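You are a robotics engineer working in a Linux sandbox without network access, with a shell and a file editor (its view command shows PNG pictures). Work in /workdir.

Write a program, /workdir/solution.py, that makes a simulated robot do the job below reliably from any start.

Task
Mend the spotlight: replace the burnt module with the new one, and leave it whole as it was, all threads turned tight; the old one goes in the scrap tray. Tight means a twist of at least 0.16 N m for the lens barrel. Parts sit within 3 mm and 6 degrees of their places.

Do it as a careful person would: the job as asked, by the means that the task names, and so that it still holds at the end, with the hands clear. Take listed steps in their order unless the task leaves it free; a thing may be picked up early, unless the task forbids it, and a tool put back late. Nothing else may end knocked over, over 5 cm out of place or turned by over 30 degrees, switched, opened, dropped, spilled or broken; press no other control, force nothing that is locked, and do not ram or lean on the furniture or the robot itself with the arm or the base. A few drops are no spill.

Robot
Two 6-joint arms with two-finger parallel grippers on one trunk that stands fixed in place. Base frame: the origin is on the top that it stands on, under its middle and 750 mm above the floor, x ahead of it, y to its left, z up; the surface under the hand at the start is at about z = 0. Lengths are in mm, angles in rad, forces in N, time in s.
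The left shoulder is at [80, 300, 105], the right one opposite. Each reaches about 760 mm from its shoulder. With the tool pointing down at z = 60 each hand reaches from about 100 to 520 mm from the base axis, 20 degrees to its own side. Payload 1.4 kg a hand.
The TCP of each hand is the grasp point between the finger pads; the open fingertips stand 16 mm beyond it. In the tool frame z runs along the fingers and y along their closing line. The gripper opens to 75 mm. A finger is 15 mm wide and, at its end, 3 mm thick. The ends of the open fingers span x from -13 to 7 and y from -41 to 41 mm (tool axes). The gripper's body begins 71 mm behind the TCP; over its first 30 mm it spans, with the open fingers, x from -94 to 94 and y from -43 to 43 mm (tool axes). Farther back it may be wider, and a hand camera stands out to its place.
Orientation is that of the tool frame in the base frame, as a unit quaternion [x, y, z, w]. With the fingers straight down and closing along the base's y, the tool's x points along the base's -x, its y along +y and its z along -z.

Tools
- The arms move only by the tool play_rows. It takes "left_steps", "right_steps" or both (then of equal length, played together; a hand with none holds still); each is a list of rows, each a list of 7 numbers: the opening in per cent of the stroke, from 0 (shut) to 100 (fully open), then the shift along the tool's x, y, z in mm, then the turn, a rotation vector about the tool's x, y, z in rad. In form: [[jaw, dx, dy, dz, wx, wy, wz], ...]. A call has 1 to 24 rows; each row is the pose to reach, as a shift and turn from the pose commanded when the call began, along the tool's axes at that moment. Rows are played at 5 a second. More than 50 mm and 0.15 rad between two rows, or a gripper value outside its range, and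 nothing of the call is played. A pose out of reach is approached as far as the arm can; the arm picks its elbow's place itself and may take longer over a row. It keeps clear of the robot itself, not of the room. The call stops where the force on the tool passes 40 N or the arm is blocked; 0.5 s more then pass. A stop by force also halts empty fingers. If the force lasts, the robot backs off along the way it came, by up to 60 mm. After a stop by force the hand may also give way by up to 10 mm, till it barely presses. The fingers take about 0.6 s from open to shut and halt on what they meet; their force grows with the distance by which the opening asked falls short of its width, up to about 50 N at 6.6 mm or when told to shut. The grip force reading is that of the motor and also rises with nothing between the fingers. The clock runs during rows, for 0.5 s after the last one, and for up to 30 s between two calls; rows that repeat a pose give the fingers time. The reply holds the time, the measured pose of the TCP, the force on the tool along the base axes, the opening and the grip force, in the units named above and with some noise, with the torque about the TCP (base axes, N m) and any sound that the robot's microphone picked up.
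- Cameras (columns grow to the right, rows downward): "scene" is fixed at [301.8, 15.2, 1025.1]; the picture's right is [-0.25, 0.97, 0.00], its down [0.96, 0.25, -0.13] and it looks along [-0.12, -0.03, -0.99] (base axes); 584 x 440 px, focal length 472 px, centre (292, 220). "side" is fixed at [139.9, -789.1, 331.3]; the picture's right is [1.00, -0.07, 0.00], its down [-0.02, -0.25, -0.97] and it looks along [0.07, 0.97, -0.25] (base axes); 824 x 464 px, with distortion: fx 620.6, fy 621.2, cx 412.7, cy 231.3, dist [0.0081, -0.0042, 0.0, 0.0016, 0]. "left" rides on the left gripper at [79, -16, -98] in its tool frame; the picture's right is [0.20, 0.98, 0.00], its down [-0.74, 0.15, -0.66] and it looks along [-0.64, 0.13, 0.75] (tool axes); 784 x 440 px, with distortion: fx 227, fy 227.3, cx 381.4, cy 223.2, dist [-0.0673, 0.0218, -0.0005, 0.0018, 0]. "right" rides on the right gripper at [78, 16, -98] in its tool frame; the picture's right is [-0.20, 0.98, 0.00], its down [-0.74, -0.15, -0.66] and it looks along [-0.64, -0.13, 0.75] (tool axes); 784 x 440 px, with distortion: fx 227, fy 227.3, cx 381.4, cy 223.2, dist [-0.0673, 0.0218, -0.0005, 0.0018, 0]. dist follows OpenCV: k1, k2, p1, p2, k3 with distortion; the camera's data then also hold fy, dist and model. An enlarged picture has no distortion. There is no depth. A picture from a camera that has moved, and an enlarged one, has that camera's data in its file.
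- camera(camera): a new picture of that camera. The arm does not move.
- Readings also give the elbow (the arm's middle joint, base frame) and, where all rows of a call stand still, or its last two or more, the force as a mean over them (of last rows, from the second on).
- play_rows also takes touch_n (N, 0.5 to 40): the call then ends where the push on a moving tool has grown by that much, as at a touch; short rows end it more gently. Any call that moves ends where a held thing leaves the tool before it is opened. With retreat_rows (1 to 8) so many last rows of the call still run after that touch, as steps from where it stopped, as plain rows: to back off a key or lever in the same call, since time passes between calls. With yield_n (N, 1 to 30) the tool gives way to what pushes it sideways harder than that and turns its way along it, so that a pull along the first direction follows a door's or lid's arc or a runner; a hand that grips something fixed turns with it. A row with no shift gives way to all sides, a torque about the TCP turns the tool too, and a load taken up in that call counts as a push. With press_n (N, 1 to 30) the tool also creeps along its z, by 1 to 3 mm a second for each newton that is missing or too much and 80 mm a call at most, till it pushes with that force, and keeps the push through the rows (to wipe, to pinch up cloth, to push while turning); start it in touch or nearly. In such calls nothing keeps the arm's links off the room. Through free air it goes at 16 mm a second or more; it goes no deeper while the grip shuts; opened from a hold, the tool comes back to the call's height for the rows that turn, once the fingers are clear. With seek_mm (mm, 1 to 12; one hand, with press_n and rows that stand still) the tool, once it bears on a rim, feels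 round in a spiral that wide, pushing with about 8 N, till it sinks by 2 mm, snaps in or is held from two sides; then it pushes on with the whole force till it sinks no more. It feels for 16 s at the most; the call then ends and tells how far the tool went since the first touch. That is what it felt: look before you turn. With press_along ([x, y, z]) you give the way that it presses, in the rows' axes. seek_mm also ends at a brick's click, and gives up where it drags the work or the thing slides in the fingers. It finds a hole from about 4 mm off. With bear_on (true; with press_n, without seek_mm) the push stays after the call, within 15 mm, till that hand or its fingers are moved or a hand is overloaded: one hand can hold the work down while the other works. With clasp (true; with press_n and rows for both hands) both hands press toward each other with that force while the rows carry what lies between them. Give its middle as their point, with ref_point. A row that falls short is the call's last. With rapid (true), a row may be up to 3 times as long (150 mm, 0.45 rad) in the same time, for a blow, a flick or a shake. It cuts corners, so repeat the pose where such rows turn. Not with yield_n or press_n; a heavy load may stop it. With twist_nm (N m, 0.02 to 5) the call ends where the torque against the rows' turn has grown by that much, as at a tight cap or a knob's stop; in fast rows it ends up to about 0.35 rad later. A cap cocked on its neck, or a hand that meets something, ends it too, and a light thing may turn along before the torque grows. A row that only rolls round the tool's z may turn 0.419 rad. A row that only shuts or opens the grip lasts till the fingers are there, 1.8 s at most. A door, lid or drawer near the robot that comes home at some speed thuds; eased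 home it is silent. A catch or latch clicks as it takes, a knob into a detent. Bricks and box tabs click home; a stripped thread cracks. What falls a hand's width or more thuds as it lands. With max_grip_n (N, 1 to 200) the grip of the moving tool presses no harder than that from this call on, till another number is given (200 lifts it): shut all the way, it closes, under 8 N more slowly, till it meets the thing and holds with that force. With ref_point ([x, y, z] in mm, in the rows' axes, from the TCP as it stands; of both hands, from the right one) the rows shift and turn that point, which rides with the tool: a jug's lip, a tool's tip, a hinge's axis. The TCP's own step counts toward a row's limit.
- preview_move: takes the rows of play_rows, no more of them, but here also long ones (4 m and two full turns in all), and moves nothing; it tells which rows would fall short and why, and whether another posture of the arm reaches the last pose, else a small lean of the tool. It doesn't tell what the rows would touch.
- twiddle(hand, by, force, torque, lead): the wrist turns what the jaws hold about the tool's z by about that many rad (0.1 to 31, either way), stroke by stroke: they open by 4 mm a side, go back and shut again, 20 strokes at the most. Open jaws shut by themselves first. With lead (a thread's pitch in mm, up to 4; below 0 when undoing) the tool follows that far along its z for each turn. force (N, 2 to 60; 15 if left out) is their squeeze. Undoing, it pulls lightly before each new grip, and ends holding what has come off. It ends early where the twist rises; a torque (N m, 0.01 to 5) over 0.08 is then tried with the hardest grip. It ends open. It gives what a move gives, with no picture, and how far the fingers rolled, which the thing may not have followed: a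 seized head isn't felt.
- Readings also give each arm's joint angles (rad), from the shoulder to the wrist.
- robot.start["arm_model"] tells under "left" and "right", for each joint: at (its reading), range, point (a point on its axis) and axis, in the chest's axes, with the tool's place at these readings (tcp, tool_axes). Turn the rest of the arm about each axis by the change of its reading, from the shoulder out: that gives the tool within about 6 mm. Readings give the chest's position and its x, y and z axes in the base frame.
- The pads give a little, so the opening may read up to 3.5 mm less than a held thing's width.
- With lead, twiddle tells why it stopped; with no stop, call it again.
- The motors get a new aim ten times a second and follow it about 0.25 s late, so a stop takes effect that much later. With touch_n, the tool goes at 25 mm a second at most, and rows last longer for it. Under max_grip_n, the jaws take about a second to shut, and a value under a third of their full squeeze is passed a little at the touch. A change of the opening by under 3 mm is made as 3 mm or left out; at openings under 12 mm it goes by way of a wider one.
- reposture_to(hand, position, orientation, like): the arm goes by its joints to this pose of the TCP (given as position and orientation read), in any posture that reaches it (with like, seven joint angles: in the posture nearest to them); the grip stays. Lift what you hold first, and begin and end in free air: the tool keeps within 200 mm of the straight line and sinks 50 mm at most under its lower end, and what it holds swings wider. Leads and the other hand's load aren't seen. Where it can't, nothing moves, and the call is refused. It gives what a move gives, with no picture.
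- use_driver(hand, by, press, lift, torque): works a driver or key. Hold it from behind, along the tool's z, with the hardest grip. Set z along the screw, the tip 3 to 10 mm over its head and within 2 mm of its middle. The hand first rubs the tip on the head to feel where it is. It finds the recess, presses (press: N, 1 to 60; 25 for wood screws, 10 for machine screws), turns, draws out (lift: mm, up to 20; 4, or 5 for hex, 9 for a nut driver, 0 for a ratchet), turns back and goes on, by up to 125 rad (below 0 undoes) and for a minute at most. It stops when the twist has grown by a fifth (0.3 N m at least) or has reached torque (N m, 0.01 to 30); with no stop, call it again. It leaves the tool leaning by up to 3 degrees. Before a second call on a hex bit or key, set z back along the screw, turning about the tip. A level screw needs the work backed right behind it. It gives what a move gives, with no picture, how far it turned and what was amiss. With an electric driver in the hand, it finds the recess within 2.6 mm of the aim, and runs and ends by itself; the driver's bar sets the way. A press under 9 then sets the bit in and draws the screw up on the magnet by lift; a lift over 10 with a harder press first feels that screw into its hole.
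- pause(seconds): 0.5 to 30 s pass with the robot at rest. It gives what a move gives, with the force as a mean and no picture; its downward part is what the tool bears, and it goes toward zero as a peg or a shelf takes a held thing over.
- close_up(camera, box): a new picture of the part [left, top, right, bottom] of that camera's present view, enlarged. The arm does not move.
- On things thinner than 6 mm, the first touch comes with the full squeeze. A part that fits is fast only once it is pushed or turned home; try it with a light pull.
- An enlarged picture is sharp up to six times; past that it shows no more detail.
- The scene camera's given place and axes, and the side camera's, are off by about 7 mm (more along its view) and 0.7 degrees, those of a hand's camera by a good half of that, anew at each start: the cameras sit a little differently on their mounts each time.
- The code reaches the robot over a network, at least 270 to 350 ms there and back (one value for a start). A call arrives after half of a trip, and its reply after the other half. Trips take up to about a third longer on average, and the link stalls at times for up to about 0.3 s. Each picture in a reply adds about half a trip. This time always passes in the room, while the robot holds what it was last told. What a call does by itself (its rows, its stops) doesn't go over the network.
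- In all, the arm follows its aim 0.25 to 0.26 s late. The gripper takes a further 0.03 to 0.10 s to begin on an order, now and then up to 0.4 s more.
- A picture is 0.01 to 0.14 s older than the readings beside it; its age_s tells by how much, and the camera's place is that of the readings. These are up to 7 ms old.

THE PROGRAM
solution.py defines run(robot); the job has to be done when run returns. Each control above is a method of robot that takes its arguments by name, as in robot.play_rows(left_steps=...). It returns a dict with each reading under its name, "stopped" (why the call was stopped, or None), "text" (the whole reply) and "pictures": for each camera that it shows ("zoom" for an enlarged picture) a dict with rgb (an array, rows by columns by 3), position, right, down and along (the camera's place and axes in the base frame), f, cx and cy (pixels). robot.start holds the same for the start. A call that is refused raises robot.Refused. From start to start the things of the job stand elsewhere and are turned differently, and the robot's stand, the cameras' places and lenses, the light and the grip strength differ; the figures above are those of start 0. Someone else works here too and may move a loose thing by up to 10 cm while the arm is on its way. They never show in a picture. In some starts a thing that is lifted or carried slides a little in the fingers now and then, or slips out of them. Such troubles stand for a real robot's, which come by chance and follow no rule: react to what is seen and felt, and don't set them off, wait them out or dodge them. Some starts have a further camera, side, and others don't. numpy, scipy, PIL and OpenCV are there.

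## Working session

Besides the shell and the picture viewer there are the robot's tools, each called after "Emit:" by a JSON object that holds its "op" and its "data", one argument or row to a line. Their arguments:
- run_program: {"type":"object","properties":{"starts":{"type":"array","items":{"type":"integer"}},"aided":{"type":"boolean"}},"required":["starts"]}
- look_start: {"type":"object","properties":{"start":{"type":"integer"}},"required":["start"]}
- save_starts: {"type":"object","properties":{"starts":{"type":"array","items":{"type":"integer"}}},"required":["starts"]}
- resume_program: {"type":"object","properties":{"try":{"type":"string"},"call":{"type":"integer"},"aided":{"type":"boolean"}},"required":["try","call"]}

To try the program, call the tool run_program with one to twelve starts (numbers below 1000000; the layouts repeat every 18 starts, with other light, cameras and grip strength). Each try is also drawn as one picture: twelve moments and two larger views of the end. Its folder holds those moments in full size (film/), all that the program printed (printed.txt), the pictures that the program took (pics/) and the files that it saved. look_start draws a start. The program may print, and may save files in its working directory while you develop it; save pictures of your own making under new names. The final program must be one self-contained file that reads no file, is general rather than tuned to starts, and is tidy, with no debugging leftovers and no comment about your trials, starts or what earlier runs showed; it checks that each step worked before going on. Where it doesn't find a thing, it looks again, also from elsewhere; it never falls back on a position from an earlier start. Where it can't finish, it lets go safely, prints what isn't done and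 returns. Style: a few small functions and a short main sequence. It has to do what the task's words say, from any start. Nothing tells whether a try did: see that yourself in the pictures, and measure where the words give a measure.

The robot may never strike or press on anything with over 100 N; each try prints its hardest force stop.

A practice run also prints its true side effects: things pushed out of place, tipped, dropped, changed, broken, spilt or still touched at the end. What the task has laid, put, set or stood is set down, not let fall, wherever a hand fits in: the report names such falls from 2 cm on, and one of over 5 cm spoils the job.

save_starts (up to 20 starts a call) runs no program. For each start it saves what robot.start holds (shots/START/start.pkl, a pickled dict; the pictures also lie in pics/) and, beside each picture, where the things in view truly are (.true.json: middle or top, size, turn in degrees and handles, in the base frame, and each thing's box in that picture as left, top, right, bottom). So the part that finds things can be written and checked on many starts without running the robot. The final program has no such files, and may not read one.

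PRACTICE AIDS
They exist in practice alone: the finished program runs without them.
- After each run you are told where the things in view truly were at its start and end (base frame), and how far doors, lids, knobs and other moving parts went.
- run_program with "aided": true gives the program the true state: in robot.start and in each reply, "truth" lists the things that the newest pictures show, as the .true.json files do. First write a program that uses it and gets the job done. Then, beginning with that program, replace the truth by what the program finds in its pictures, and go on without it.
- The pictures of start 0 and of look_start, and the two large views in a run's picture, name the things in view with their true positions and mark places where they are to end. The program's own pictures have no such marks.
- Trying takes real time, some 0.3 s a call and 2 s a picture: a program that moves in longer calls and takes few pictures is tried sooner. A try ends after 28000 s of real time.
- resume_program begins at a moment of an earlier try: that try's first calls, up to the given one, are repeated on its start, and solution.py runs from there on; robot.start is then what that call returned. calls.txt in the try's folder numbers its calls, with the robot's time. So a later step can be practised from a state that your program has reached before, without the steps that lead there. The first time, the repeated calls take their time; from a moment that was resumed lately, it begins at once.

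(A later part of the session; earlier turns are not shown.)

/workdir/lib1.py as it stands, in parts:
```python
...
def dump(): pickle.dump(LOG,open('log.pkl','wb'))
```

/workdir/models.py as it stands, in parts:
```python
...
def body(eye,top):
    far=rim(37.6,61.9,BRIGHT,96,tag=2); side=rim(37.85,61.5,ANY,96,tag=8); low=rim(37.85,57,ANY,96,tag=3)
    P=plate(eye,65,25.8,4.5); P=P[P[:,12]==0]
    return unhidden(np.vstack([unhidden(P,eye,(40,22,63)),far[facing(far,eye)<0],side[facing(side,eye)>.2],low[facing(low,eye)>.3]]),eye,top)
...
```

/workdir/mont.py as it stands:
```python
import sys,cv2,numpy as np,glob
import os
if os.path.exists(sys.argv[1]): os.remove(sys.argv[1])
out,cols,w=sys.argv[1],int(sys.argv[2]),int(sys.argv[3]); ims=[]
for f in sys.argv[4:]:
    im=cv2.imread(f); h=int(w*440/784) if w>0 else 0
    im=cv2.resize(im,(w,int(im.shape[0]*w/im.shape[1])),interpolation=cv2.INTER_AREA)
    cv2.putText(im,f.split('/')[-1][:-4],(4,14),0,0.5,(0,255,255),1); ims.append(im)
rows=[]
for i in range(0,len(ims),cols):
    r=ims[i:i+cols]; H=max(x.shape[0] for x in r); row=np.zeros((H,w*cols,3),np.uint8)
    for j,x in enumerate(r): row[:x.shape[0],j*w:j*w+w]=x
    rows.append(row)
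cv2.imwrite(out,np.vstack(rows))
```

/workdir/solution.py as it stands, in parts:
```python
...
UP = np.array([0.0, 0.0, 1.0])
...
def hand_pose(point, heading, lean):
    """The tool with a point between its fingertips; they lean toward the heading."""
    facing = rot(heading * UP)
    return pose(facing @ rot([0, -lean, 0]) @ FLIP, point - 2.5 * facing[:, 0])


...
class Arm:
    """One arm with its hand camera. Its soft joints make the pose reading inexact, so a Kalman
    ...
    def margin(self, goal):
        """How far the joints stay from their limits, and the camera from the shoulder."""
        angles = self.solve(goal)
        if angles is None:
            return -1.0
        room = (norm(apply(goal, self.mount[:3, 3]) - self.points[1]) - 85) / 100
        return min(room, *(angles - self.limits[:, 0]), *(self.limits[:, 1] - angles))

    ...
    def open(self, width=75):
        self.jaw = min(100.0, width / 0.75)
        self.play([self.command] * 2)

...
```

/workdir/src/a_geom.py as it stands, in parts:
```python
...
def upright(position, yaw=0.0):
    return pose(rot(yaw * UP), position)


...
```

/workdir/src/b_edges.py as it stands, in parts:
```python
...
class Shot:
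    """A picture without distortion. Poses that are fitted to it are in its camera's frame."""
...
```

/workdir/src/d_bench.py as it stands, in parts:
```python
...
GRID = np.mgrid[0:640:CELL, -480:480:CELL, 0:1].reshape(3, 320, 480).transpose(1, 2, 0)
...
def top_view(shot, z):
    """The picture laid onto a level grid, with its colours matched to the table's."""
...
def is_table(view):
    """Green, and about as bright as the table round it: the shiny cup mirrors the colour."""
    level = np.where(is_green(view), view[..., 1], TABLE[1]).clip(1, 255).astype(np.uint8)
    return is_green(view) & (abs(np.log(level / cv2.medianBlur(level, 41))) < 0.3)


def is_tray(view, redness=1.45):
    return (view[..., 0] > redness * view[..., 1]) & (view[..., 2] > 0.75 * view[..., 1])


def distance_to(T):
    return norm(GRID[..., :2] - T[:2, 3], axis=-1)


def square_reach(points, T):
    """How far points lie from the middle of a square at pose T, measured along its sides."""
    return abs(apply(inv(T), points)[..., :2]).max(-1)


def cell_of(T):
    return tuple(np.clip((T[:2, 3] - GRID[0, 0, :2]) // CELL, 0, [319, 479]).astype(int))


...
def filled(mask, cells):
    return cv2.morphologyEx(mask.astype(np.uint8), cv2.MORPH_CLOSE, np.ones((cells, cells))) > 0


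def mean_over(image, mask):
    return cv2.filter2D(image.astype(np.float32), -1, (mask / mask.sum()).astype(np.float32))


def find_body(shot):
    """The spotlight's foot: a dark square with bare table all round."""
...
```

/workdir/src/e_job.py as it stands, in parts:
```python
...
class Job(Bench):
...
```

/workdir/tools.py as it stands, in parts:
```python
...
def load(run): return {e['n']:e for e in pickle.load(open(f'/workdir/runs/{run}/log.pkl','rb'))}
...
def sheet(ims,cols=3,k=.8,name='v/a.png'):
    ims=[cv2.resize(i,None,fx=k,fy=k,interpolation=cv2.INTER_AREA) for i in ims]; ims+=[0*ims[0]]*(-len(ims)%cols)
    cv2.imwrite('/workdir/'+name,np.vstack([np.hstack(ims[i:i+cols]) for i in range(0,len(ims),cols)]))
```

View /workdir/v/a.png

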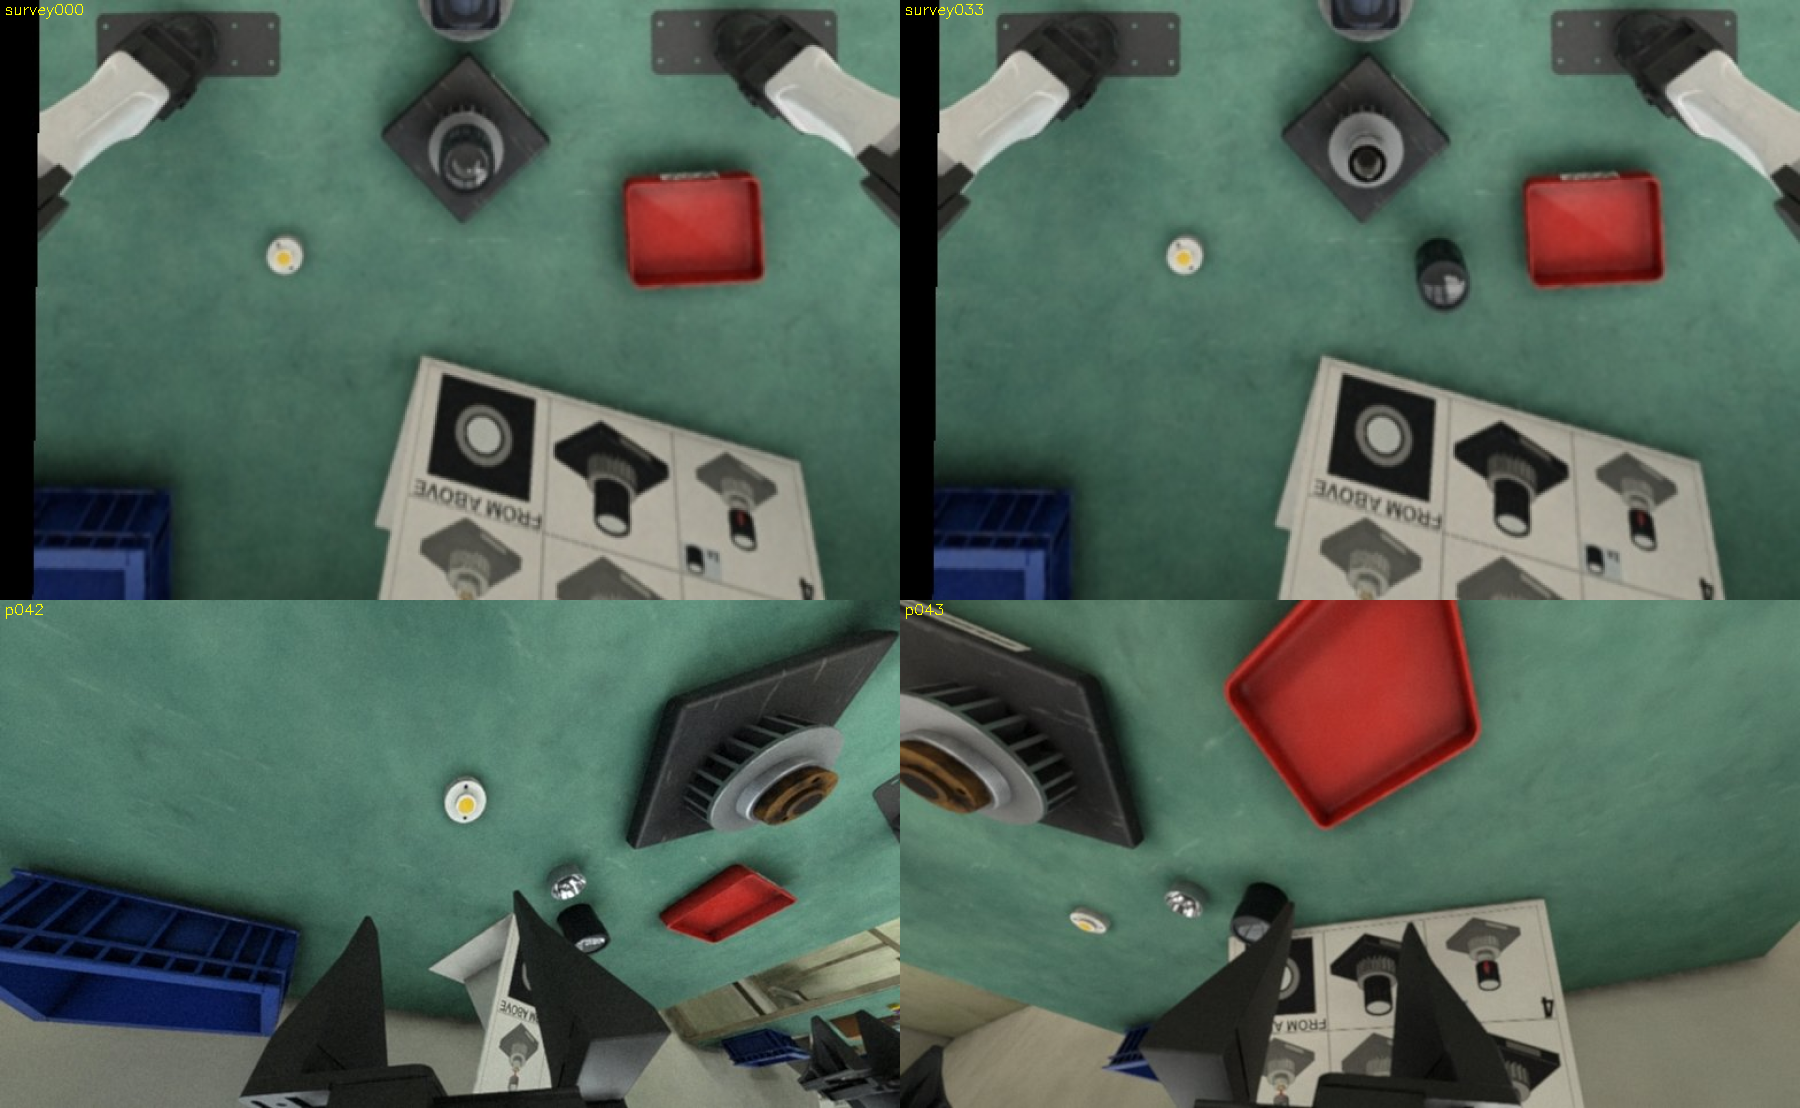

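```bash
cd /workdir && python3 mont.py v/a.png 2 800 runs/026_start119/p032.jpg runs/026_start119/p033.jpg runs/026_start119/survey028.jpg runs/026_start119/p028.jpg; cat s10.py; sed -n 1,30p s12.py; grep -n "slipped\|left the tool" runs/026_start119/calls.txt | head; awk 'NR>=108 && NR<=120' runs/026_start119/calls.txt | cut -c1-150
```

```text
exec(open('tools.py').read()); import os
cache='/tmp/sur.pkl'
if not os.path.exists(cache) or 'new' in sys.argv:
    C=[]
    for run in sorted(glob.glob('runs/02[3-9]_*/log.pkl')+glob.glob('runs/0[3-9]*/log.pkl')):
        last=None
        for e in pickle.load(open(run,'rb')):
            if e['n']<0 and e['loose']!=last and e['truth']: last=e['loose']; C.append((run.split('/')[1],e))
    pickle.dump(C,open(cache,'wb'))
C=pickle.load(open(cache,'rb'))
dev_image=lambda *a:None; dev_survey=lambda *a:None; rows=[]
def dev(*a):
    if a[0]=='find': rows.append(a[1:])
S=pickle.load(open('shots/0/start.pkl','rb')); stat={}
for run,e in C:
    class R:
        start=S
        def close_up(self,camera,box): return {'pictures':{'zoom':e['pic']}}
    j=Job(R()); j.rest=lambda a:None; j.sightings=lambda f,*a:[f(j.scene,*a)]; j.loose=[t for t in (j.barrel,j.new,j.burnt,j.cup) if t.name in e['loose']]; j.stack=[]
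    rows.clear()
    for a in j.arms: a.reading=a.from_polar([0.7*np.sign(a.points[0,1]),260,160,0,-0.05,0])
    try: j.survey()
    except Exception as x: print(run,repr(x))
    off=j.body.pose[:2,3]-e['truth']['spotlight body']['centre'][:2]
    for r in rows:
        t=e['truth'].get(r[0]); d=norm(r[2][:2]-off-t['centre'][:2]) if t else -1
        if d>15 or d<0: print(run,r[0],'off',round(d),'score %.2f'%r[1],t and t['foot_top_z'])
        else: stat.setdefault(r[0],[]).append((r[1],r[5],*r[3]))
for k,v in stat.items(): v=np.array(v); print(k,len(v),'own',np.sort(v[:,0])[:5],'next',np.sort(v[:,1])[-4:],'colour',v[:,2:].min(0),np.median(v[:,2:],0),v[:,2:].max(0))
exec(open('solution.py').read()); import json,sys
rows=[]
def dev(*a):
    if a[0]=='plan': rows.append(a[1:])
dev_image=dev_survey=lambda *a:None
for i in range(int(sys.argv[1]),int(sys.argv[2])):
    s=pickle.load(open(f'shots/{i}/start.pkl','rb'))
    class R:
        start=s
        def close_up(self,camera,box): return {'pictures':{'zoom':s['pictures'][camera]}}
    j=Job(R()); j.rest=lambda a:None; j.sightings=lambda f,*a:[f(j.scene,*a)]; j.survey(); rows.clear()
    a,h,l=j.plan(j.barrel); j.arm=a; sw=j.sweep(l); H=j.clear_height(j.barrel)
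    m=[round(a.margin(hand_pose(j.body.pose[:3,3]+H*UP,x,l)),2) for x in (sw[0],np.mean(sw),sw[1])]
    spot=j.free_spot([a]); e=j.best_heading(a,spot[:3,3]+j.barrel.grip_z*UP,l,H)[0]
    j.stack.pop(); j.loose.append(j.barrel); j.barrel.pose=spot; j.plan(j.barrel,at_height(j.body.pose,68))
    print(i,round(H),rows[0][1][0],np.degrees(np.array(sw)-a.bearing(j.body.pose)).round(),m,round(e,2),rows[1][1][0])
108 240.0 s play_rows
109 240.3 s close_up
110 242.2 s play_rows
111 247.8 s play_rows
112 250.4 s play_rows
113 250.7 s close_up
114 252.9 s play_rows
115 257.0 s play_rows
116 257.3 s close_up
117 259.5 s play_rows
118 264.1 s play_rows
119 264.4 s close_up
120 266.6 s play_rows
```

View /workdir/v/a.png

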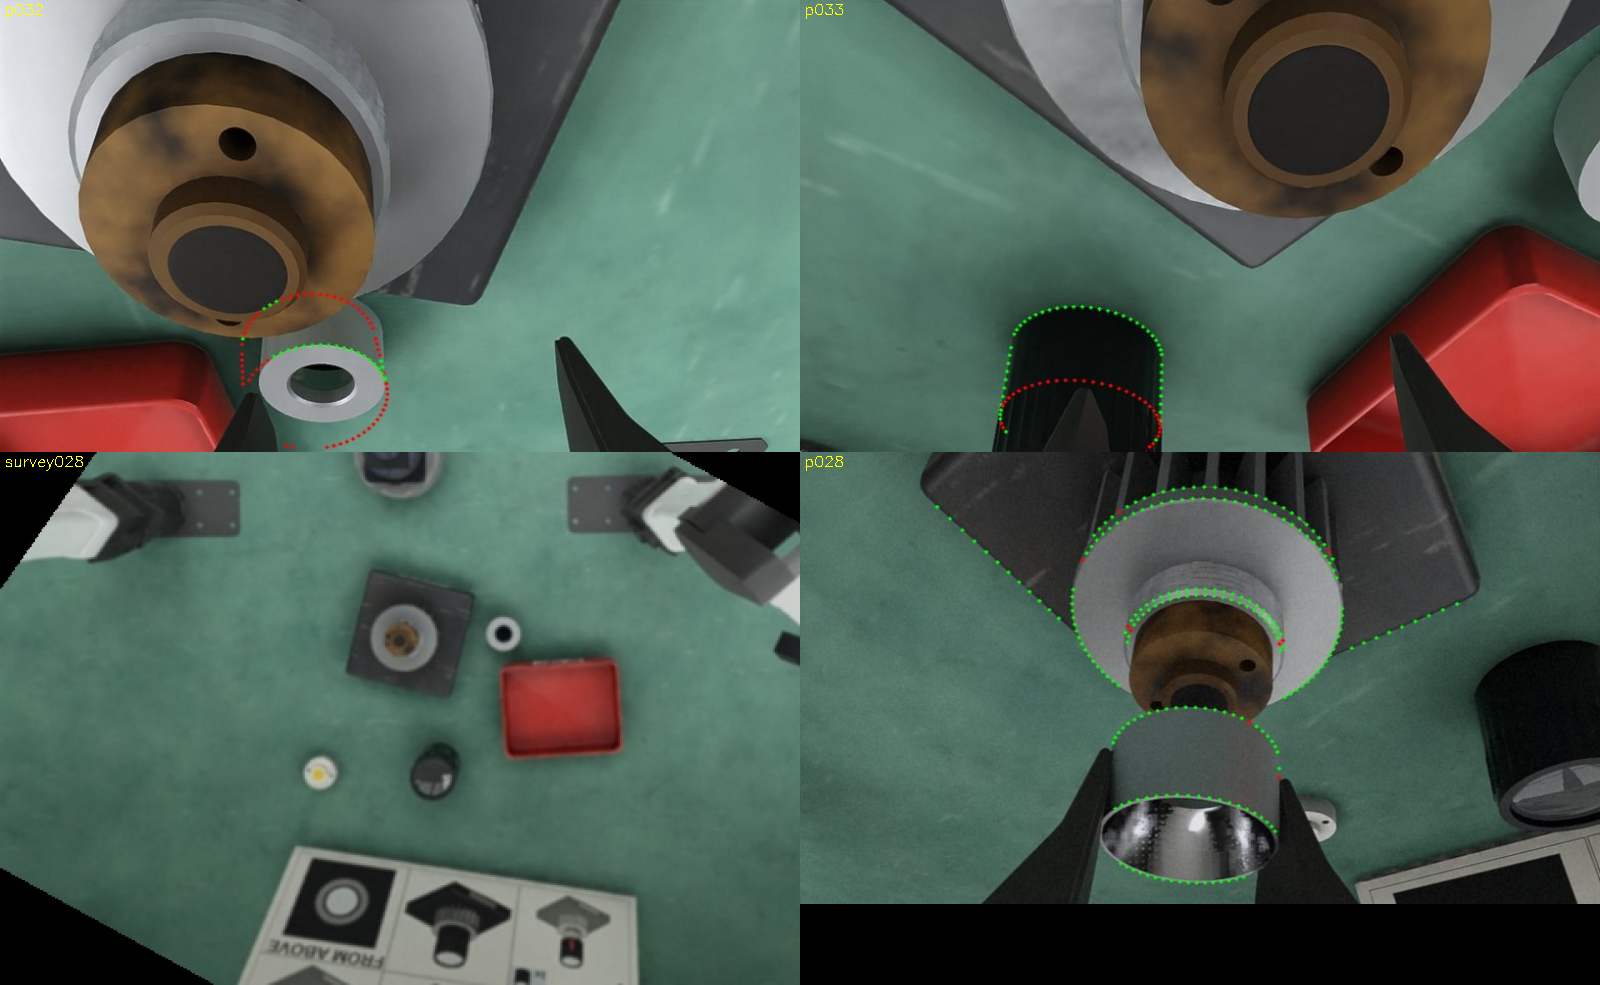

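```bash
cd /workdir && cat tools.py | head -30 && cat > s14.py <<'E'
exec(open('solution.py').read())
s=pickle.load(open('shots/0/start.pkl','rb'))
class R: start=s
a=Arm(R(),'right'); print(a.limits.round(2))
print('margin by radius (rows) and height, lean 20, swing 0 / 60')
for sw in (0,60,90):
  for r in (150,190,230,280,340,400,440,470,500):
    p=a.points[0]*[1,1,0]+[r,0,0]
    print(sw,r,[round(float(a.margin(hand_pose(p+z*UP,np.radians(sw),np.radians(20)))),2) for z in (20,95,120,140,160,175,189,200)])
print('lean range at z=15')
for sw in (-90,-60,0,60,90):
  for r in (200,260,320,380,440):
    p=a.points[0]*[1,1,0]+[r,0,15]
    print(sw,r,[round(float(a.margin(hand_pose(p,np.radians(sw),np.radians(l)))),2) for l in (-70,-60,-50,-40,-20,0,30,40)])
E
python3 s14.py
```

```text
exec(open('/workdir/solution.py').read()); import glob,sys
def refine(views,model,G,free,widths=(8,6,5,4,3,3,2,2,2)):
    for w in widths:
        A=np.eye(len(free))*5.0; b=np.zeros(len(free))
        for v in views:
            s,T,scr=v[:3]; T,sh=s.fit(T,lambda e:model(e,G),scr,widths=(w,)); v[1]=T; v[3:]=[sh]
            eye=inv(T)[:3,3]; E0=model(eye,G); E,u,n=s.outline(T,lambda e:E0,scr)
            ok=np.array([(E0==r).all(1).argmax() for r in E]); d,q=s.steps(E,u,n,w); X=apply(T,E[:,:3])
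            g=np.c_[n,-(n*X[:,:2]).sum(1)/X[:,2]]*s.f/X[:,2:]@T[:3,:3]; J=np.c_[g,np.cross(E[:,:3],g)]
            K=np.array([((model(eye,{**G,k:G[k]+1e-6})[ok,:3]-E[:,:3])/1e-6*g).sum(1) for k in free]).T
            sg=max(.7,w/2); k=q/(1+(d/sg)**2)**2
            P=np.linalg.inv(J.T@(J*k[:,None])+np.eye(6)*1e-6); B=K.T@(J*k[:,None])
            A+=K.T@(K*k[:,None])-B@P@B.T; b+=K.T@(k*d)-B@P@(J.T@(k*d))
        x=np.linalg.solve(A,b); x*=min(1,1.0/abs(x).max())
        for k,dx in zip(free,x): G[k]+=float(dx)
    print({k:round(G[k],2) for k in G}); print('sd',dict(zip(free,(np.sqrt(np.diag(np.linalg.inv(A)))*.5).round(2).tolist())))
def load(run): return {e['n']:e for e in pickle.load(open(f'/workdir/runs/{run}/log.pkl','rb'))}
def fscreens(e):
    a=Arm.__new__(Arm); a.mount=e['mount']; a.opening=e['opening']; return a.finger_screens()
def draw(s,T,shape,scr=()):
    T,sh=s.fit(T,shape,scr,widths=(2,)); im=s.rgb[:,:,::-1].copy(); dev_draw(T,im); cv2.putText(im,'%.2f'%sh,(5,430),0,.7,(0,255,255),2); return im
def sheet(ims,cols=3,k=.8,name='v/a.png'):
    ims=[cv2.resize(i,None,fx=k,fy=k,interpolation=cv2.INTER_AREA) for i in ims]; ims+=[0*ims[0]]*(-len(ims)%cols)
    cv2.imwrite('/workdir/'+name,np.vstack([np.hstack(ims[i:i+cols]) for i in range(0,len(ims),cols)]))
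[[-2.58  3.02]
 [-1.54  2.06]
 [ 0.59  3.05]
 [-1.54  1.54]
 [ 0.03  3.11]
 [-2.06  2.06]]
margin by radius (rows) and height, lean 20, swing 0 / 60
0 150 [-0.53, -0.22, 0.01, 0.2, 0.23, 0.18, 0.13, 0.1]
0 190 [-0.19, 0.0, 0.18, 0.35, 0.32, 0.26, 0.21, 0.17]
0 230 [0.19, 0.32, 0.46, 0.45, 0.38, 0.32, 0.27, 0.22]
0 280 [0.68, 0.68, 0.58, 0.5, 0.42, 0.36, 0.31, 0.26]
0 340 [0.98, 0.68, 0.58, 0.5, 0.42, 0.36, 0.3, 0.26]
0 400 [0.91, 0.63, 0.53, 0.45, 0.37, 0.3, 0.23, 0.18]
0 440 [0.84, 0.56, 0.46, 0.37, 0.28, 0.2, 0.12, 0.04]
0 470 [0.77, 0.49, 0.38, 0.28, 0.11, -0.08, -1.0, -1.0]
0 500 [0.56, 0.24, 0.05, -0.33, -1.0, -1.0, -1.0, -1.0]
60 150 [0.22, 0.31, 0.21, 0.14, 0.07, 0.02, -0.03, -0.07]
60 190 [0.49, 0.39, 0.3, 0.22, 0.14, 0.09, 0.04, -0.0]
60 230 [0.67, 0.45, 0.35, 0.27, 0.2, 0.14, 0.08, 0.04]
60 280 [0.79, 0.48, 0.39, 0.31, 0.23, 0.17, 0.11, 0.06]
60 340 [0.76, 0.47, 0.37, 0.29, 0.21, 0.15, 0.09, 0.04]
60 400 [0.68, 0.4, 0.3, 0.22, 0.13, 0.06, -0.02, -0.08]
60 440 [0.6, 0.32, 0.21, 0.11, 0.0, -0.1, -0.3, -1.0]
60 470 [0.51, 0.21, 0.08, -0.07, -1.0, -1.0, -1.0, -1.0]
60 500 [0.34, -0.2, -1.0, -1.0, -1.0, -1.0, -1.0, -1.0]
90 150 [0.36, 0.17, 0.07, -0.01, -0.08, -0.13, -0.19, -0.23]
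90 190 [0.39, 0.24, 0.14, 0.06, -0.02, -0.07, -0.13, -0.17]
90 230 [0.41, 0.28, 0.18, 0.1, 0.02, -0.04, -0.09, -0.14]
90 280 [0.42, 0.3, 0.2, 0.12, 0.04, -0.02, -0.08, -0.13]
90 340 [0.43, 0.26, 0.16, 0.08, -0.0, -0.07, -0.13, -0.18]
90 400 [0.44, 0.17, 0.07, -0.02, -0.12, -0.21, -0.3, -0.39]
90 440 [0.35, 0.05, -0.07, -0.19, -1.0, -1.0, -1.0, -1.0]
90 470 [0.24, -0.11, -1.0, -1.0, -1.0, -1.0, -1.0, -1.0]
90 500 [0.03, -1.0, -1.0, -1.0, -1.0, -1.0, -1.0, -1.0]
lean range at z=15
-90 200 [0.23, 0.36, 0.46, 0.54, 0.64, 0.63, 0.22, 0.03]
-90 260 [0.16, 0.32, 0.44, 0.53, 0.64, 0.65, 0.28, 0.13]
-90 320 [0.07, 0.25, 0.39, 0.48, 0.6, 0.62, 0.32, 0.19]
-90 380 [-0.06, 0.15, 0.29, 0.39, 0.51, 0.54, 0.35, 0.23]
-90 440 [-0.3, -0.03, 0.13, 0.24, 0.36, 0.4, 0.32, 0.25]
-60 200 [-0.04, 0.08, 0.2, 0.31, 0.51, 0.67, 0.51, 0.48]
-60 260 [-0.21, -0.06, 0.08, 0.22, 0.46, 0.66, 0.7, 0.64]
-60 320 [-0.44, -0.25, -0.08, 0.08, 0.37, 0.6, 0.88, 0.85]
-60 380 [-1.0, -1.0, -0.37, -0.14, 0.22, 0.5, 0.84, 0.88]
-60 440 [-1.0, -1.0, -1.0, -1.0, -0.07, 0.33, 0.74, 0.87]
0 200 [-0.27, -0.14, -0.01, 0.12, 0.4, 0.17, -0.08, 0.01]
0 260 [-0.53, -0.38, -0.21, -0.05, 0.3, 0.65, 0.45, 0.34]
0 320 [-1.0, -1.0, -0.58, -0.3, 0.15, 0.58, 0.71, 0.53]
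0 380 [-1.0, -1.0, -1.0, -1.0, -0.1, 0.45, 0.96, 0.76]
0 440 [-1.0, -1.0, -1.0, -1.0, -1.0, 0.25, 1.15, 1.01]
60 200 [-0.04, 0.08, 0.2, 0.31, 0.51, 0.55, 0.51, 0.48]
60 260 [-0.21, -0.06, 0.08, 0.22, 0.46, 0.66, 0.7, 0.64]
60 320 [-0.44, -0.25, -0.08, 0.08, 0.37, 0.6, 0.88, 0.85]
60 380 [-1.0, -1.0, -0.37, -0.14, 0.22, 0.5, 0.84, 0.88]
60 440 [-1.0, -1.0, -1.0, -1.0, -0.07, 0.33, 0.74, 0.87]
90 200 [0.23, 0.36, 0.46, 0.54, 0.64, 0.63, 0.22, 0.03]
90 260 [0.16, 0.32, 0.44, 0.53, 0.64, 0.65, 0.28, 0.13]
90 320 [0.07, 0.25, 0.39, 0.48, 0.6, 0.62, 0.32, 0.19]
90 380 [-0.06, 0.15, 0.29, 0.39, 0.51, 0.54, 0.35, 0.23]
90 440 [-0.3, -0.03, 0.13, 0.24, 0.36, 0.4, 0.32, 0.25]
```

```bash
cd /workdir && for p in "lens barrel" "reflector cup" "new module" "burnt module"; do echo "$p: $(cat runs/02[56]_start*/dev.txt | grep -c "see $p")"; grep -H "see $p 0\.[0-7]" runs/02[56]_start*/dev.txt | grep -v start119 | sed 's/runs\///; s/dev.txt://' | cut -c1-110 | awk 'NR<=14'; done; python3 s10.py new 2>&1 | tail -20
```

```text
lens barrel: 1038
025_start16/[83 515s] see lens barrel 0.76 [-0.7 -0.5 -0.3] [ 0.4 -0.   0. ]  TRUE [221.0, -51.0] yaw 159.0 ti
026_start112/[21 177s] see lens barrel 0.46 [  3.    8.6 -38.7] [-8.5  2.7  0.6] at [ -1.8   5.2 110.4] [-9.1 
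026_start120/[19 171s] see lens barrel 0.67 [-1.9  3.3  6.9] [ 3.  -0.8 -0.3] at [-1.5  3.7 75.2] [ 2.6 -0.8 -
reflector cup: 451
025_start104/[31 220s] see reflector cup 0.74 [-0.   0.   0.1] [ 0.  -0.  -0.2]  TRUE [425.0, 164.0] yaw -46.0
025_start105/[65 392s] see reflector cup 0.44 [ 0.2 -1.  -6. ] [-0.8  1.4 -0.2] at [ 5.1  1.5 81.1] [ -0.1  -0
025_start105/[66 392s] see reflector cup 0.57 [ -3.3  -3.5 -20.7] [-6.8  9.1 -0.2] at [ 1.6 -1.  66.4] [ -8.7 
025_start105/[67 410s] see reflector cup 0.31 [ -7.4 -10.   15.4] [-0.4 -2.2 -0.3]  TRUE [258.0, -15.0] yaw -1
025_start105/[68 410s] see reflector cup 0.35 [-4.8 -4.4  8.2] [-3.9  3.  -0. ]  TRUE [258.0, -15.0] yaw -141.
025_start105/[69 428s] see reflector cup 0.27 [-7.3 -5.6 12.7] [ 1.2 -1.   0.7]  TRUE [256.0, -17.0] yaw -141.
025_start107/[30 222s] see reflector cup 0.77 [ 0.  -0.1 -0. ] [ 0.1  0.3 -0.3]  TRUE [427.0, 162.0] yaw -17.0
025_start107/[60 367s] see reflector cup 0.00 [ 0.  0. -0.] [-0. -0.  0.]  TRUE [417.0, 76.0] yaw -13.0 tilt 0
025_start107/[61 367s] see reflector cup 0.12 [ 0.5  6.8 28.7] [ 0.2 -8.   2.4]  TRUE [417.0, 76.0] yaw -13.0 
025_start108/[44 322s] see reflector cup 0.50 [  0.9   1.4 -25.4] [5.4 2.6 0.5] at [ 0.9  1.4 59.6] [5.4 2.6 0
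025_start108/[45 330s] see reflector cup 0.47 [-9.4 -3.8 37.4] [ 0.2 -1.  -1.9]  TRUE [301.0, 78.0] yaw -57.0 
025_start108/[48 368s] see reflector cup 0.78 [-6.   1.4  0.6] [0.4 0.8 0.5]  TRUE [301.0, 78.0] yaw -57.0 til
025_start108/[49 372s] see reflector cup 0.77 [-1.5 -0.3 -0.2] [ 0. -0.  0.]  TRUE [301.0, 78.0] yaw -57.0 til
025_start108/[50 376s] see reflector cup 0.74 [-0.9 -0.1 -0.4] [ 0.1  0.2 -0. ]  TRUE [301.0, 78.0] yaw -57.0 
new module: 266
025_start104/[49 318s] see new module 0.00 [-3.  -1.9  9.2] [  0.4  -2.2 -34.9]  TRUE [284.0, -244.0] yaw 142.
025_start104/[50 318s] see new module 0.41 [  4.  -28.   37.1] [-20.   -3.8  23.4]  TRUE [284.0, -244.0] yaw 1
025_start104/[61 391s] see new module 0.79 [ 0.  -0.1  0. ] [-0.1  0.1  0.1] at [-0.9  1.2 86.5] [-0.1  0.1  0
025_start104/[62 401s] see new module 0.78 [-0.  -0.1  0. ] [-0.   0.   0.2] at [-0.1 -1.  85.9] [-0.2  0.   0
025_start104/[63 404s] see new module 0.78 [-0.   0.1 -0. ] [ 0.   0.  -0.1] at [ 0.4  0.1 87.2] [ 0.1  0.  -0
025_start104/[64 408s] see new module 0.76 [-0.   0.2 -0.1] [-0.1 -0.2 -0.1] at [ 0.4  0.5 74. ] [ 0.7 -0.5 -0
025_start110/[50 333s] see new module 0.00 [0. 0. 0.] [  0.3  -0.5 -50. ]  TRUE [285.0, -190.0] yaw -99.0 tilt
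025_start110/[51 333s] see new module 0.03 [ 3.2 21.1 39.7] [ -0.6 -14.3  52.2]  TRUE [285.0, -190.0] yaw -99.
026_start120/[59 390s] see new module 0.72 [ 0.1  0.3 -0.1] [ 0.1 -0.1 -0.1] at [-0.   0.6 74. ] [0.3 0.  0.3]
burnt module: 173
025_start109/[38 265s] see burnt module 0.78 [ 0.   0.1 -0.1] [-0.2  0.  -0.2] at [-2.  -2.  97.7] [ -0.4  -0.
023_start13 Trouble('the reflector cup is not in sight')
023_start13 reflector cup off 193 score 0.18 [85.0, 107.0]
024_start16 lens barrel off 208 score 0.59 [0.0, 58.0]
026_start113 Trouble('the lens barrel is not in sight')
new module 183 own [0.75 0.75 0.93 0.93 0.93] next [0.67 0.68 0.68 0.68] colour [170.66 164.53 133.2 ] [192.94 187.29 155.52] [220.04 207.25 175.  ]
lens barrel 226 own [0.42 0.73 0.73 0.79 0.8 ] next [0.43 0.43 0.43 0.55] colour [42.36 45.84 44.21] [60.88 64.49 62.88] [106.15 110.   110.04]
reflector cup 134 own [0.71 0.72 0.73 0.73 0.73] next [0.32 0.35 0.35 0.5 ] colour [44.74 53.35 48.91] [56.3  68.01 62.71] [ 96.28 103.14 101.21]
burnt module 174 own [0.69 0.69 0.7  0.71 0.71] next [0.47 0.47 0.47 0.48] colour [69.99 51.9  35.99] [75.42 56.31 40.14] [84.   64.26 46.63]
```

```bash
cd /workdir && cp -r src old/src_026 && grep -n -B6 -A6 "see lens barrel 0.67" runs/026_start120/dev.txt | cut -c1-200; cat > s15.py <<'E'
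exec(open('tools.py').read())
dev_image=lambda *a:None; dev_survey=lambda *a:None; dev=lambda *a:None
S=pickle.load(open('shots/0/start.pkl','rb')); ims=[]
for run,name,xy in (('026_start119','cup',(210,118)),('026_start113','barrel',(348,66))):
    e=[e for e in pickle.load(open(f'runs/{run}/log.pkl','rb')) if e['n']<0][-1]
    shot=Shot(e['pic']); 
    class R: start=S
    j=Job(R()); part=getattr(j,name); c=cell_of(upright([*xy,0])); sl=np.s_[c[0]-40:c[0]+40,c[1]-50:c[1]+50]
    foot, top = (top_view(shot, share * part.height) for share in (0.1, 0.9))
    solid = [filled(~is_table(view) & ~is_tray(view, 1.8), 3) for view in (foot, top)]
    ims+=[cv2.resize(np.clip(x[sl],0,255).astype(np.uint8),None,fx=5,fy=5,interpolation=cv2.INTER_NEAREST) for x in (top[...,::-1],np.dstack([solid[0],solid[1],solid[0]&solid[1]])*255.)]
sheet(ims,2,1)
E
python3 s15.py
```

```text
87-[17 164s]    play l 2 {'max_grip_n': 25} p [303.9  68.1 105.8] lag [-1.5  0.4 -0.2] [-0.1  1.  -0.2] F [-0.5, -1.2, -0.4] Mz -0.04 open 53.9
88-[17 169s]    play l 18  p [300.7  65.6 106.5] lag [-1.2 -0.2 -0.5] [0.6 0.7 0.4] F [-0.2, 0.9, -1.2] Mz -0.01 open 53.7
89-[18 169s] fix 0.95 [0.2 0.7 0.2] [0.  0.1 0.1]
90-[18 169s] see lens barrel 0.86 [0.2 0.3 0.7] [-0.4  0.1  0. ] at [ 0.3  0.4 68.3] [-0.4  0.   0. ] TRUE [295.0, 62.0] yaw -7.0 tilt 0 z 68.0
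91-[18 171s]    play l 2  p [298.9  68.5 113.7] lag [ 0.7 -2.3  1.4] [-0.   0.1  0.2] F [-0.6, 1.0, -2.0] Mz -0.01 open 53.7
92-[19 171s] fix 0.91 [-0.2  0.   0.1] [0.  0.  0.1]
93:[19 171s] see lens barrel 0.67 [-1.9  3.3  6.9] [ 3.  -0.8 -0.3] at [-1.5  3.7 75.2] [ 2.6 -0.8 -0.3] TRUE [292.0, 64.0] yaw -6.0 tilt 1 z 75.0
94-[20 171s] fix 0.91 [ 0.  -0.1  0.1] [-0. -0. -0.]
95-[20 171s] see lens barrel 0.86 [-2.4  2.5  7.1] [0.7 0.6 1.1] at [-2.1  2.9 75.4] [0.2 0.6 1.1] TRUE [292.0, 64.0] yaw -6.0 tilt 1 z 75.0
96-[20 176s]    play l 10  p [297.8  70.2 187.9] lag [ 1.  -1.9  0.7] [-0.2 -0.2 -0.2] F [-0.8, 2.0, -1.7] Mz -0.02 open 53.7
97-[21 176s] fix 0.90 [-0.6 -1.3 -0.1] [-0.  -0.1 -0.1]
98-[21 176s] see lens barrel 0.85 [ 0.  0. -0.] [-0. -0.  0.] at [ -3.6   3.6 149.3] [0.4 0.7 1.2] TRUE [291.0, 65.0] yaw -6.0 tilt 1 z 149.0
99-[21 182s]    play l 21  p [402.4 197.2  86.8] lag [-0.   1.2 -3.3] [-0.1  0.1 -0.6] F [0.9, -0.9, -0.2] Mz 0.02 open 53.7
```

View /workdir/v/a.png

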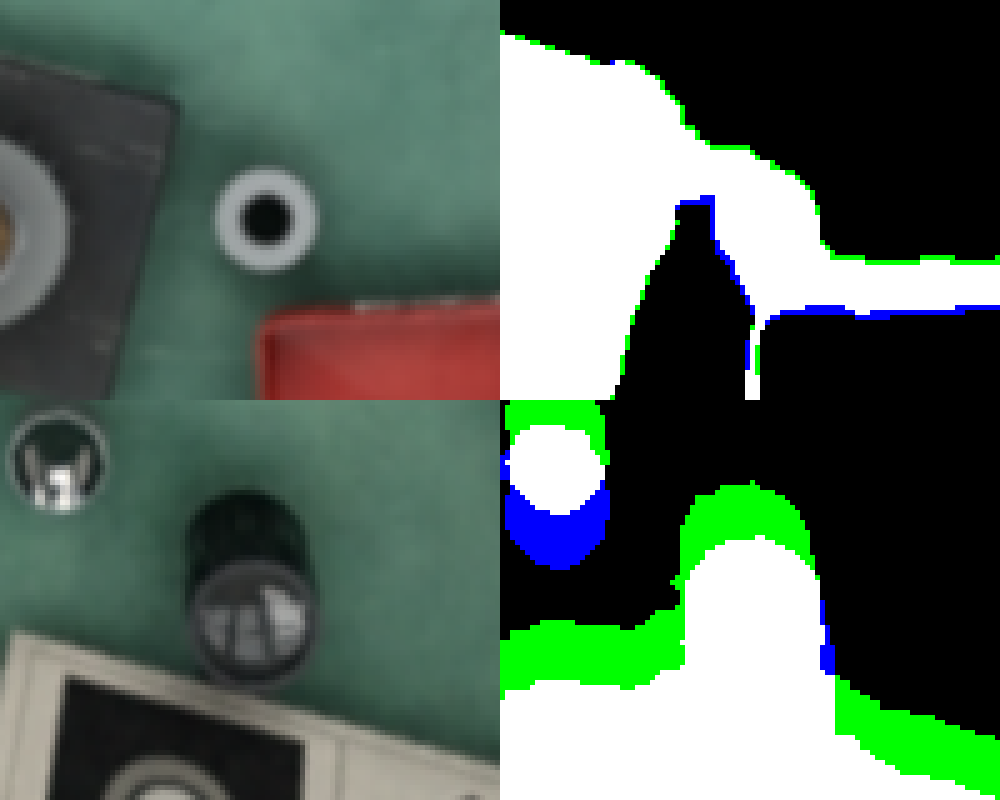

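```bash
cd /workdir && cat > s16.py <<'E'
exec(open('tools.py').read()); import os
from scipy.signal import fftconvolve
dev_image=lambda *a:None; dev_survey=lambda *a:None; dev=lambda *a:None
C=pickle.load(open('/tmp/sur.pkl','rb'))[::2]
for run,extra in (('026_start119',['reflector cup']),('026_start113',[]),('025_start108',['reflector cup'])):
    E=[e for e in pickle.load(open(f'runs/{run}/log.pkl','rb')) if e['n']<0]
    e=dict(E[-1]); e['loose']=list(set(e['loose']+extra)); C.append((run+'*',e))
S=pickle.load(open('shots/0/start.pkl','rb'))
class R: start=S
j=Job(R())
def roundness(view, radius, soft=9):
    slopes = ((np.gradient(view, axis=0) + 1j * np.gradient(view, axis=1)) ** 2).mean(-1)
    way = (GRID[:41, :41] - GRID[20, 20] + 1e-3) @ [1, -1j, 0]
    ring = abs(abs(way) - radius) < 2
    return fftconvolve(slopes / (abs(slopes) + soft), ring * (way / abs(way)) ** 2, "same").real / ring.sum()
out=[]
for run,e in C:
    shot=Shot(e['pic']); body=find_body(shot); off=body[:2,3]-e['truth']['spotlight body']['centre'][:2]
    taken=square_reach(GRID, body) < 74
    for part in (j.barrel,j.new,j.burnt,j.cup):
        if part.name not in e['loose'] or part.name not in e['truth']: continue
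        foot, top = (top_view(shot, share * part.height) for share in (0.1, 0.9))
        solid = [filled(~is_table(view) & ~is_tray(view, 1.8), 3) for view in (foot, top)]
        solid = solid[0] & solid[1] & ~taken
        reach = norm(GRID[:61, :61] - GRID[30, 30], axis=-1) - part.radius
        tint = np.log((mean_over(top, reach < -3) + 10) / np.add(part.colour, 10))
        F=np.dstack([mean_over(solid, reach < 0),mean_over(solid, (reach > 7) & (reach < 17)),roundness(top,part.radius),abs(tint.mean(-1)),tint.std(-1)])
        d=distance_to(upright([*(e['truth'][part.name]['centre'][:2]+off),0]))
        other=np.zeros_like(taken)
        for n in e['loose']:
            if n!=part.name and n in e['truth']: other|=distance_to(upright([*(e['truth'][n]['centre'][:2]+off),0]))<35
        keep=F[...,0]>0.5
        out.append((run,part.name,F[keep&(d<14)].astype(np.float32),F[keep&(d>35)&~other].astype(np.float32),F[keep&other].astype(np.float32)))
pickle.dump(out,open('/tmp/feat.pkl','wb'))
E
time python3 s16.py; cat > s17.py <<'E'
import pickle,numpy as np
np.set_printoptions(suppress=True,precision=2,linewidth=200)
O=pickle.load(open('/tmp/feat.pkl','rb'))
fs={'old':lambda F:F[:,0]-2*F[:,1]-.2*F[:,3]-2*F[:,4],
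'sum':lambda F:F[:,0]-F[:,1]+F[:,2]-.2*F[:,3]-2*F[:,4]-.8,
'prod':lambda F:F[:,0]*(1-F[:,1])*F[:,2]-.2*F[:,3]-2*F[:,4],
'prod2':lambda F:(F[:,0]-F[:,1])*np.sqrt(F[:,2].clip(0))-.2*F[:,3]-2*F[:,4]}
mx=lambda f,F: f(F).max() if len(F) else -1
for k,f in fs.items():
    print(k)
    for n in ('lens barrel','new module','burnt module','reflector cup'):
        r=[(mx(f,a),mx(f,b),mx(f,c),run) for run,name,a,b,c in O if name==n and len(a)]
        v=np.array([x[:3] for x in r])
        print('  ',n,len(r),'own',np.sort(v[:,0])[:5],np.median(v[:,0]).round(2),'false',np.sort(v[:,1])[-4:],'others',np.sort(v[:,2])[-3:],'margin',np.sort(v[:,0]-v[:,1])[:3],[(x[3],round(float(x[0]),2),round(float(x[1]),2)) for x in r if '*' in x[3] and x[0]<np.median(v[:,0])-.15])
for run,name,a,b,c in O:
    if '*' in run: print(run,name,a[fs['sum'](a).argmax()] if len(a) else None)
E
python3 s17.py
```

```text
old
   lens barrel 117 own [0.41 0.73 0.79 0.8  0.8 ] 0.96 false [0.41 0.41 0.44 0.55] others [0.33 0.43 0.43] margin [0.09 0.43 0.48] [('026_start113*', 0.41, 0.33), ('025_start108*', 0.8, 0.31)]
   new module 94 own [0.75 0.93 0.93 0.93 0.93] 0.96 false [0.4  0.43 0.43 0.44] others [0.67 0.68 0.68] margin [0.52 0.53 0.53] []
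   burnt module 88 own [0.69 0.7  0.71 0.71 0.71] 0.86 false [0.17 0.32 0.37 0.46] others [0.51 0.53 0.55] margin [0.39 0.44 0.54] []
   reflector cup 70 own [0.34 0.6  0.61 0.63 0.7 ] 0.87 false [0.5  0.73 0.73 0.76] others [0.58 0.58 0.58] margin [-0.02 -0.02 -0.  ] [('026_start119*', 0.34, 0.36), ('025_start108*', 0.61, 0.25)]
sum
   lens barrel 117 own [0.41 0.74 0.74 0.75 0.75] 0.9 false [0.13 0.13 0.15 0.16] others [0.04 0.06 0.07] margin [0.32 0.65 0.65] [('026_start113*', 0.41, 0.08), ('025_start108*', 0.75, 0.09)]
   new module 94 own [1.01 1.04 1.04 1.05 1.05] 1.12 false [-0.05 -0.05 -0.04  0.22] others [0.52 0.54 0.68] margin [0.91 1.11 1.12] []
   burnt module 88 own [0.7  0.71 0.72 0.72 0.73] 0.89 false [-0.34 -0.19  0.05  0.43] others [0.67 0.68 0.69] margin [0.51 0.69 1.05] [('025_start108*', 0.73, -0.35)]
   reflector cup 70 own [0.5  0.54 0.55 0.56 0.56] 0.63 false [0.12 0.2  0.2  0.22] others [0.75 0.75 0.75] margin [0.28 0.33 0.37] []
prod
   lens barrel 117 own [0.35 0.57 0.58 0.58 0.58] 0.71 false [0.16 0.16 0.16 0.17] others [0.11 0.12 0.13] margin [0.2  0.42 0.42] [('026_start113*', 0.35, 0.15)]
   new module 94 own [0.82 0.84 0.85 0.85 0.85] 0.92 false [0.03 0.05 0.05 0.12] others [0.35 0.35 0.49] margin [0.81 0.82 0.83] []
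   burnt module 88 own [0.54 0.55 0.55 0.56 0.57] 0.71 false [-0.12 -0.11 -0.09  0.23] others [0.47 0.48 0.49] margin [0.52 0.68 0.69] []
   reflector cup 70 own [0.38 0.38 0.39 0.39 0.4 ] 0.48 false [0.15 0.16 0.16 0.16] others [0.55 0.55 0.55] margin [0.24 0.28 0.3 ] []
prod2
   lens barrel 117 own [0.47 0.67 0.68 0.69 0.69] 0.82 false [0.3  0.31 0.32 0.33] others [0.24 0.24 0.24] margin [0.18 0.39 0.4 ] [('026_start113*', 0.47, 0.29)]
   new module 94 own [0.84 0.89 0.89 0.89 0.89] 0.94 false [0.16 0.17 0.17 0.22] others [0.45 0.46 0.55] margin [0.72 0.73 0.77] []
   burnt module 88 own [0.6  0.62 0.62 0.63 0.63] 0.78 false [-0.03 -0.03  0.06  0.34] others [0.49 0.49 0.52] margin [0.48 0.59 0.74] []
   reflector cup 70 own [0.48 0.54 0.55 0.55 0.55] 0.62 false [0.26 0.33 0.33 0.34] others [0.56 0.56 0.57] margin [0.21 0.22 0.22] []
026_start119* lens barrel [1.   0.   0.69 0.01 0.01]
026_start119* new module [ 0.99 -0.    0.94  0.03  0.01]
026_start119* reflector cup [1.   0.32 0.97 0.5  0.05]
026_start113* lens barrel [1.   0.36 0.6  0.11 0.01]
026_start113* new module [ 0.97 -0.    0.92  0.03  0.02]
026_start113* reflector cup [0.98 0.03 0.72 0.29 0.03]
025_start108* lens barrel [0.99 0.1  0.7  0.19 0.01]
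025_start108* burnt module [0.79 0.   0.79 0.01 0.02]
025_start108* reflector cup [0.88 0.1  0.67 0.09 0.02]
real	1m33.289s
user	1m32.857s
sys	0m1.417s
```

```bash
cd /workdir && python3 - <<'E'
s=open('s17.py').read()
a=s.index("fs={"); b=s.index("mx=")
s=s[:a]+"""fs={'sum':lambda F:F[:,0]-F[:,1]+F[:,2]-.3*F[:,3]-3*F[:,4]-.8,
's2':lambda F:F[:,0]-F[:,1]+F[:,2]-.2*F[:,3]-4*F[:,4]-.8,
's3':lambda F:F[:,0]-1.3*F[:,1]+F[:,2]-.25*F[:,3]-3*F[:,4]-.8}
"""+s[b:].replace("'margin',np.sort(v[:,0]-v[:,1])[:3]","'margin',np.sort(v[:,0]-v[:,1])[:3],np.sort(v[:,0]-v[:,2])[:3]")
open('s17.py','w').write(s)
E
python3 s17.py | head -16; python3 mont.py v/a.png 2 800 runs/026_start108/film/*0[3-6]*.png 2>&1 | tail -1; ls runs/026_start108/film runs/026_start108/pics | head -40
```

```text
sum
   lens barrel 117 own [0.39 0.68 0.7  0.71 0.72] 0.89 false [0.08 0.09 0.11 0.12] others [-0.01 -0.    0.  ] margin [0.34 0.65 0.66] [0.87 1.06 1.07] [('026_start113*', 0.39, 0.05), ('025_start108*', 0.72, 0.06)]
   new module 94 own [1.01 1.02 1.02 1.02 1.04] 1.1 false [-0.13 -0.13 -0.13  0.04] others [0.34 0.36 0.49] margin [1.08 1.16 1.17] [0.62 0.69 0.72] []
   burnt module 88 own [0.65 0.67 0.68 0.68 0.69] 0.87 false [-0.51 -0.48 -0.25  0.16] others [0.43 0.43 0.46] margin [0.76 0.97 1.26] [0.29 0.32 0.34] [('025_start108*', 0.7, -0.59)]
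   reflector cup 70 own [0.46 0.47 0.47 0.48 0.49] 0.6 false [0.04 0.14 0.14 0.15] others [0.54 0.55 0.55] margin [0.33 0.38 0.43] [-0.06 -0.02 -0.01] []
s2
   lens barrel 117 own [0.4  0.73 0.73 0.73 0.74] 0.89 false [0.09 0.1  0.12 0.13] others [-0.04 -0.03  0.  ] margin [0.36 0.66 0.67] [0.86 1.1  1.11] [('026_start113*', 0.4, 0.04), ('025_start108*', 0.73, 0.06)]
   new module 94 own [1.01 1.01 1.02 1.02 1.02] 1.1 false [-0.18 -0.17 -0.16  0.05] others [0.32 0.34 0.5 ] margin [1.06 1.2  1.21] [0.62 0.7  0.71] []
   burnt module 88 own [0.61 0.64 0.64 0.65 0.65] 0.85 false [-0.59 -0.58 -0.43 -0.07] others [0.4  0.41 0.42] margin [0.99 1.12 1.3 ] [0.29 0.32 0.34] [('025_start108*', 0.68, -0.75)]
   reflector cup 70 own [0.47 0.48 0.48 0.48 0.49] 0.59 false [0.05 0.16 0.16 0.18] others [0.54 0.55 0.55] margin [0.3  0.35 0.4 ] [-0.07 -0.03  0.02] []
s3
   lens barrel 117 own [0.3  0.69 0.69 0.7  0.7 ] 0.89 false [0.02 0.02 0.04 0.05] others [-0.04 -0.    0.01] margin [0.32 0.72 0.73] [0.9  1.06 1.07] [('026_start113*', 0.3, -0.03), ('025_start108*', 0.7, -0.03)]
   new module 94 own [0.97 1.02 1.02 1.03 1.04] 1.11 false [-0.26 -0.26 -0.26  0.02] others [0.37 0.39 0.54] margin [1.1  1.37 1.38] [0.58 0.66 0.69] []
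   burnt module 88 own [0.66 0.68 0.68 0.68 0.69] 0.87 false [-0.55 -0.46 -0.26  0.17] others [0.48 0.49 0.51] margin [0.76 0.98 1.32] [0.24 0.26 0.28] [('025_start108*', 0.7, -0.72)]
   reflector cup 70 own [0.47 0.48 0.49 0.49 0.49] 0.61 false [-0.01  0.16  0.16  0.18] others [0.59 0.6  0.6 ] margin [0.31 0.36 0.4 ] [-0.11 -0.08 -0.07] []
026_start119* lens barrel [1.   0.   0.69 0.01 0.01]
runs/026_start108/film:
00_0s.png
01_39s.png
02_65s.png
03_103s.png
04_130s.png
05_186s.png
06_235s.png
07_332s.png
08_417s.png
09_579s.png
10_679s.png
11_793s.png

runs/026_start108/pics:
000_left.json
000_left.png
000_right.json
000_right.png
000_scene.json
000_scene.png
000_side.json
000_side.png
004_zoom.json
004_zoom.png
006_zoom.json
006_zoom.png
009_zoom.json
009_zoom.png
011_zoom.json
011_zoom.png
016_zoom.json
016_zoom.png
017_zoom.json
017_zoom.png
019_zoom.json
019_zoom.png
022_zoom.json
022_zoom.png
035_zoom.json
```

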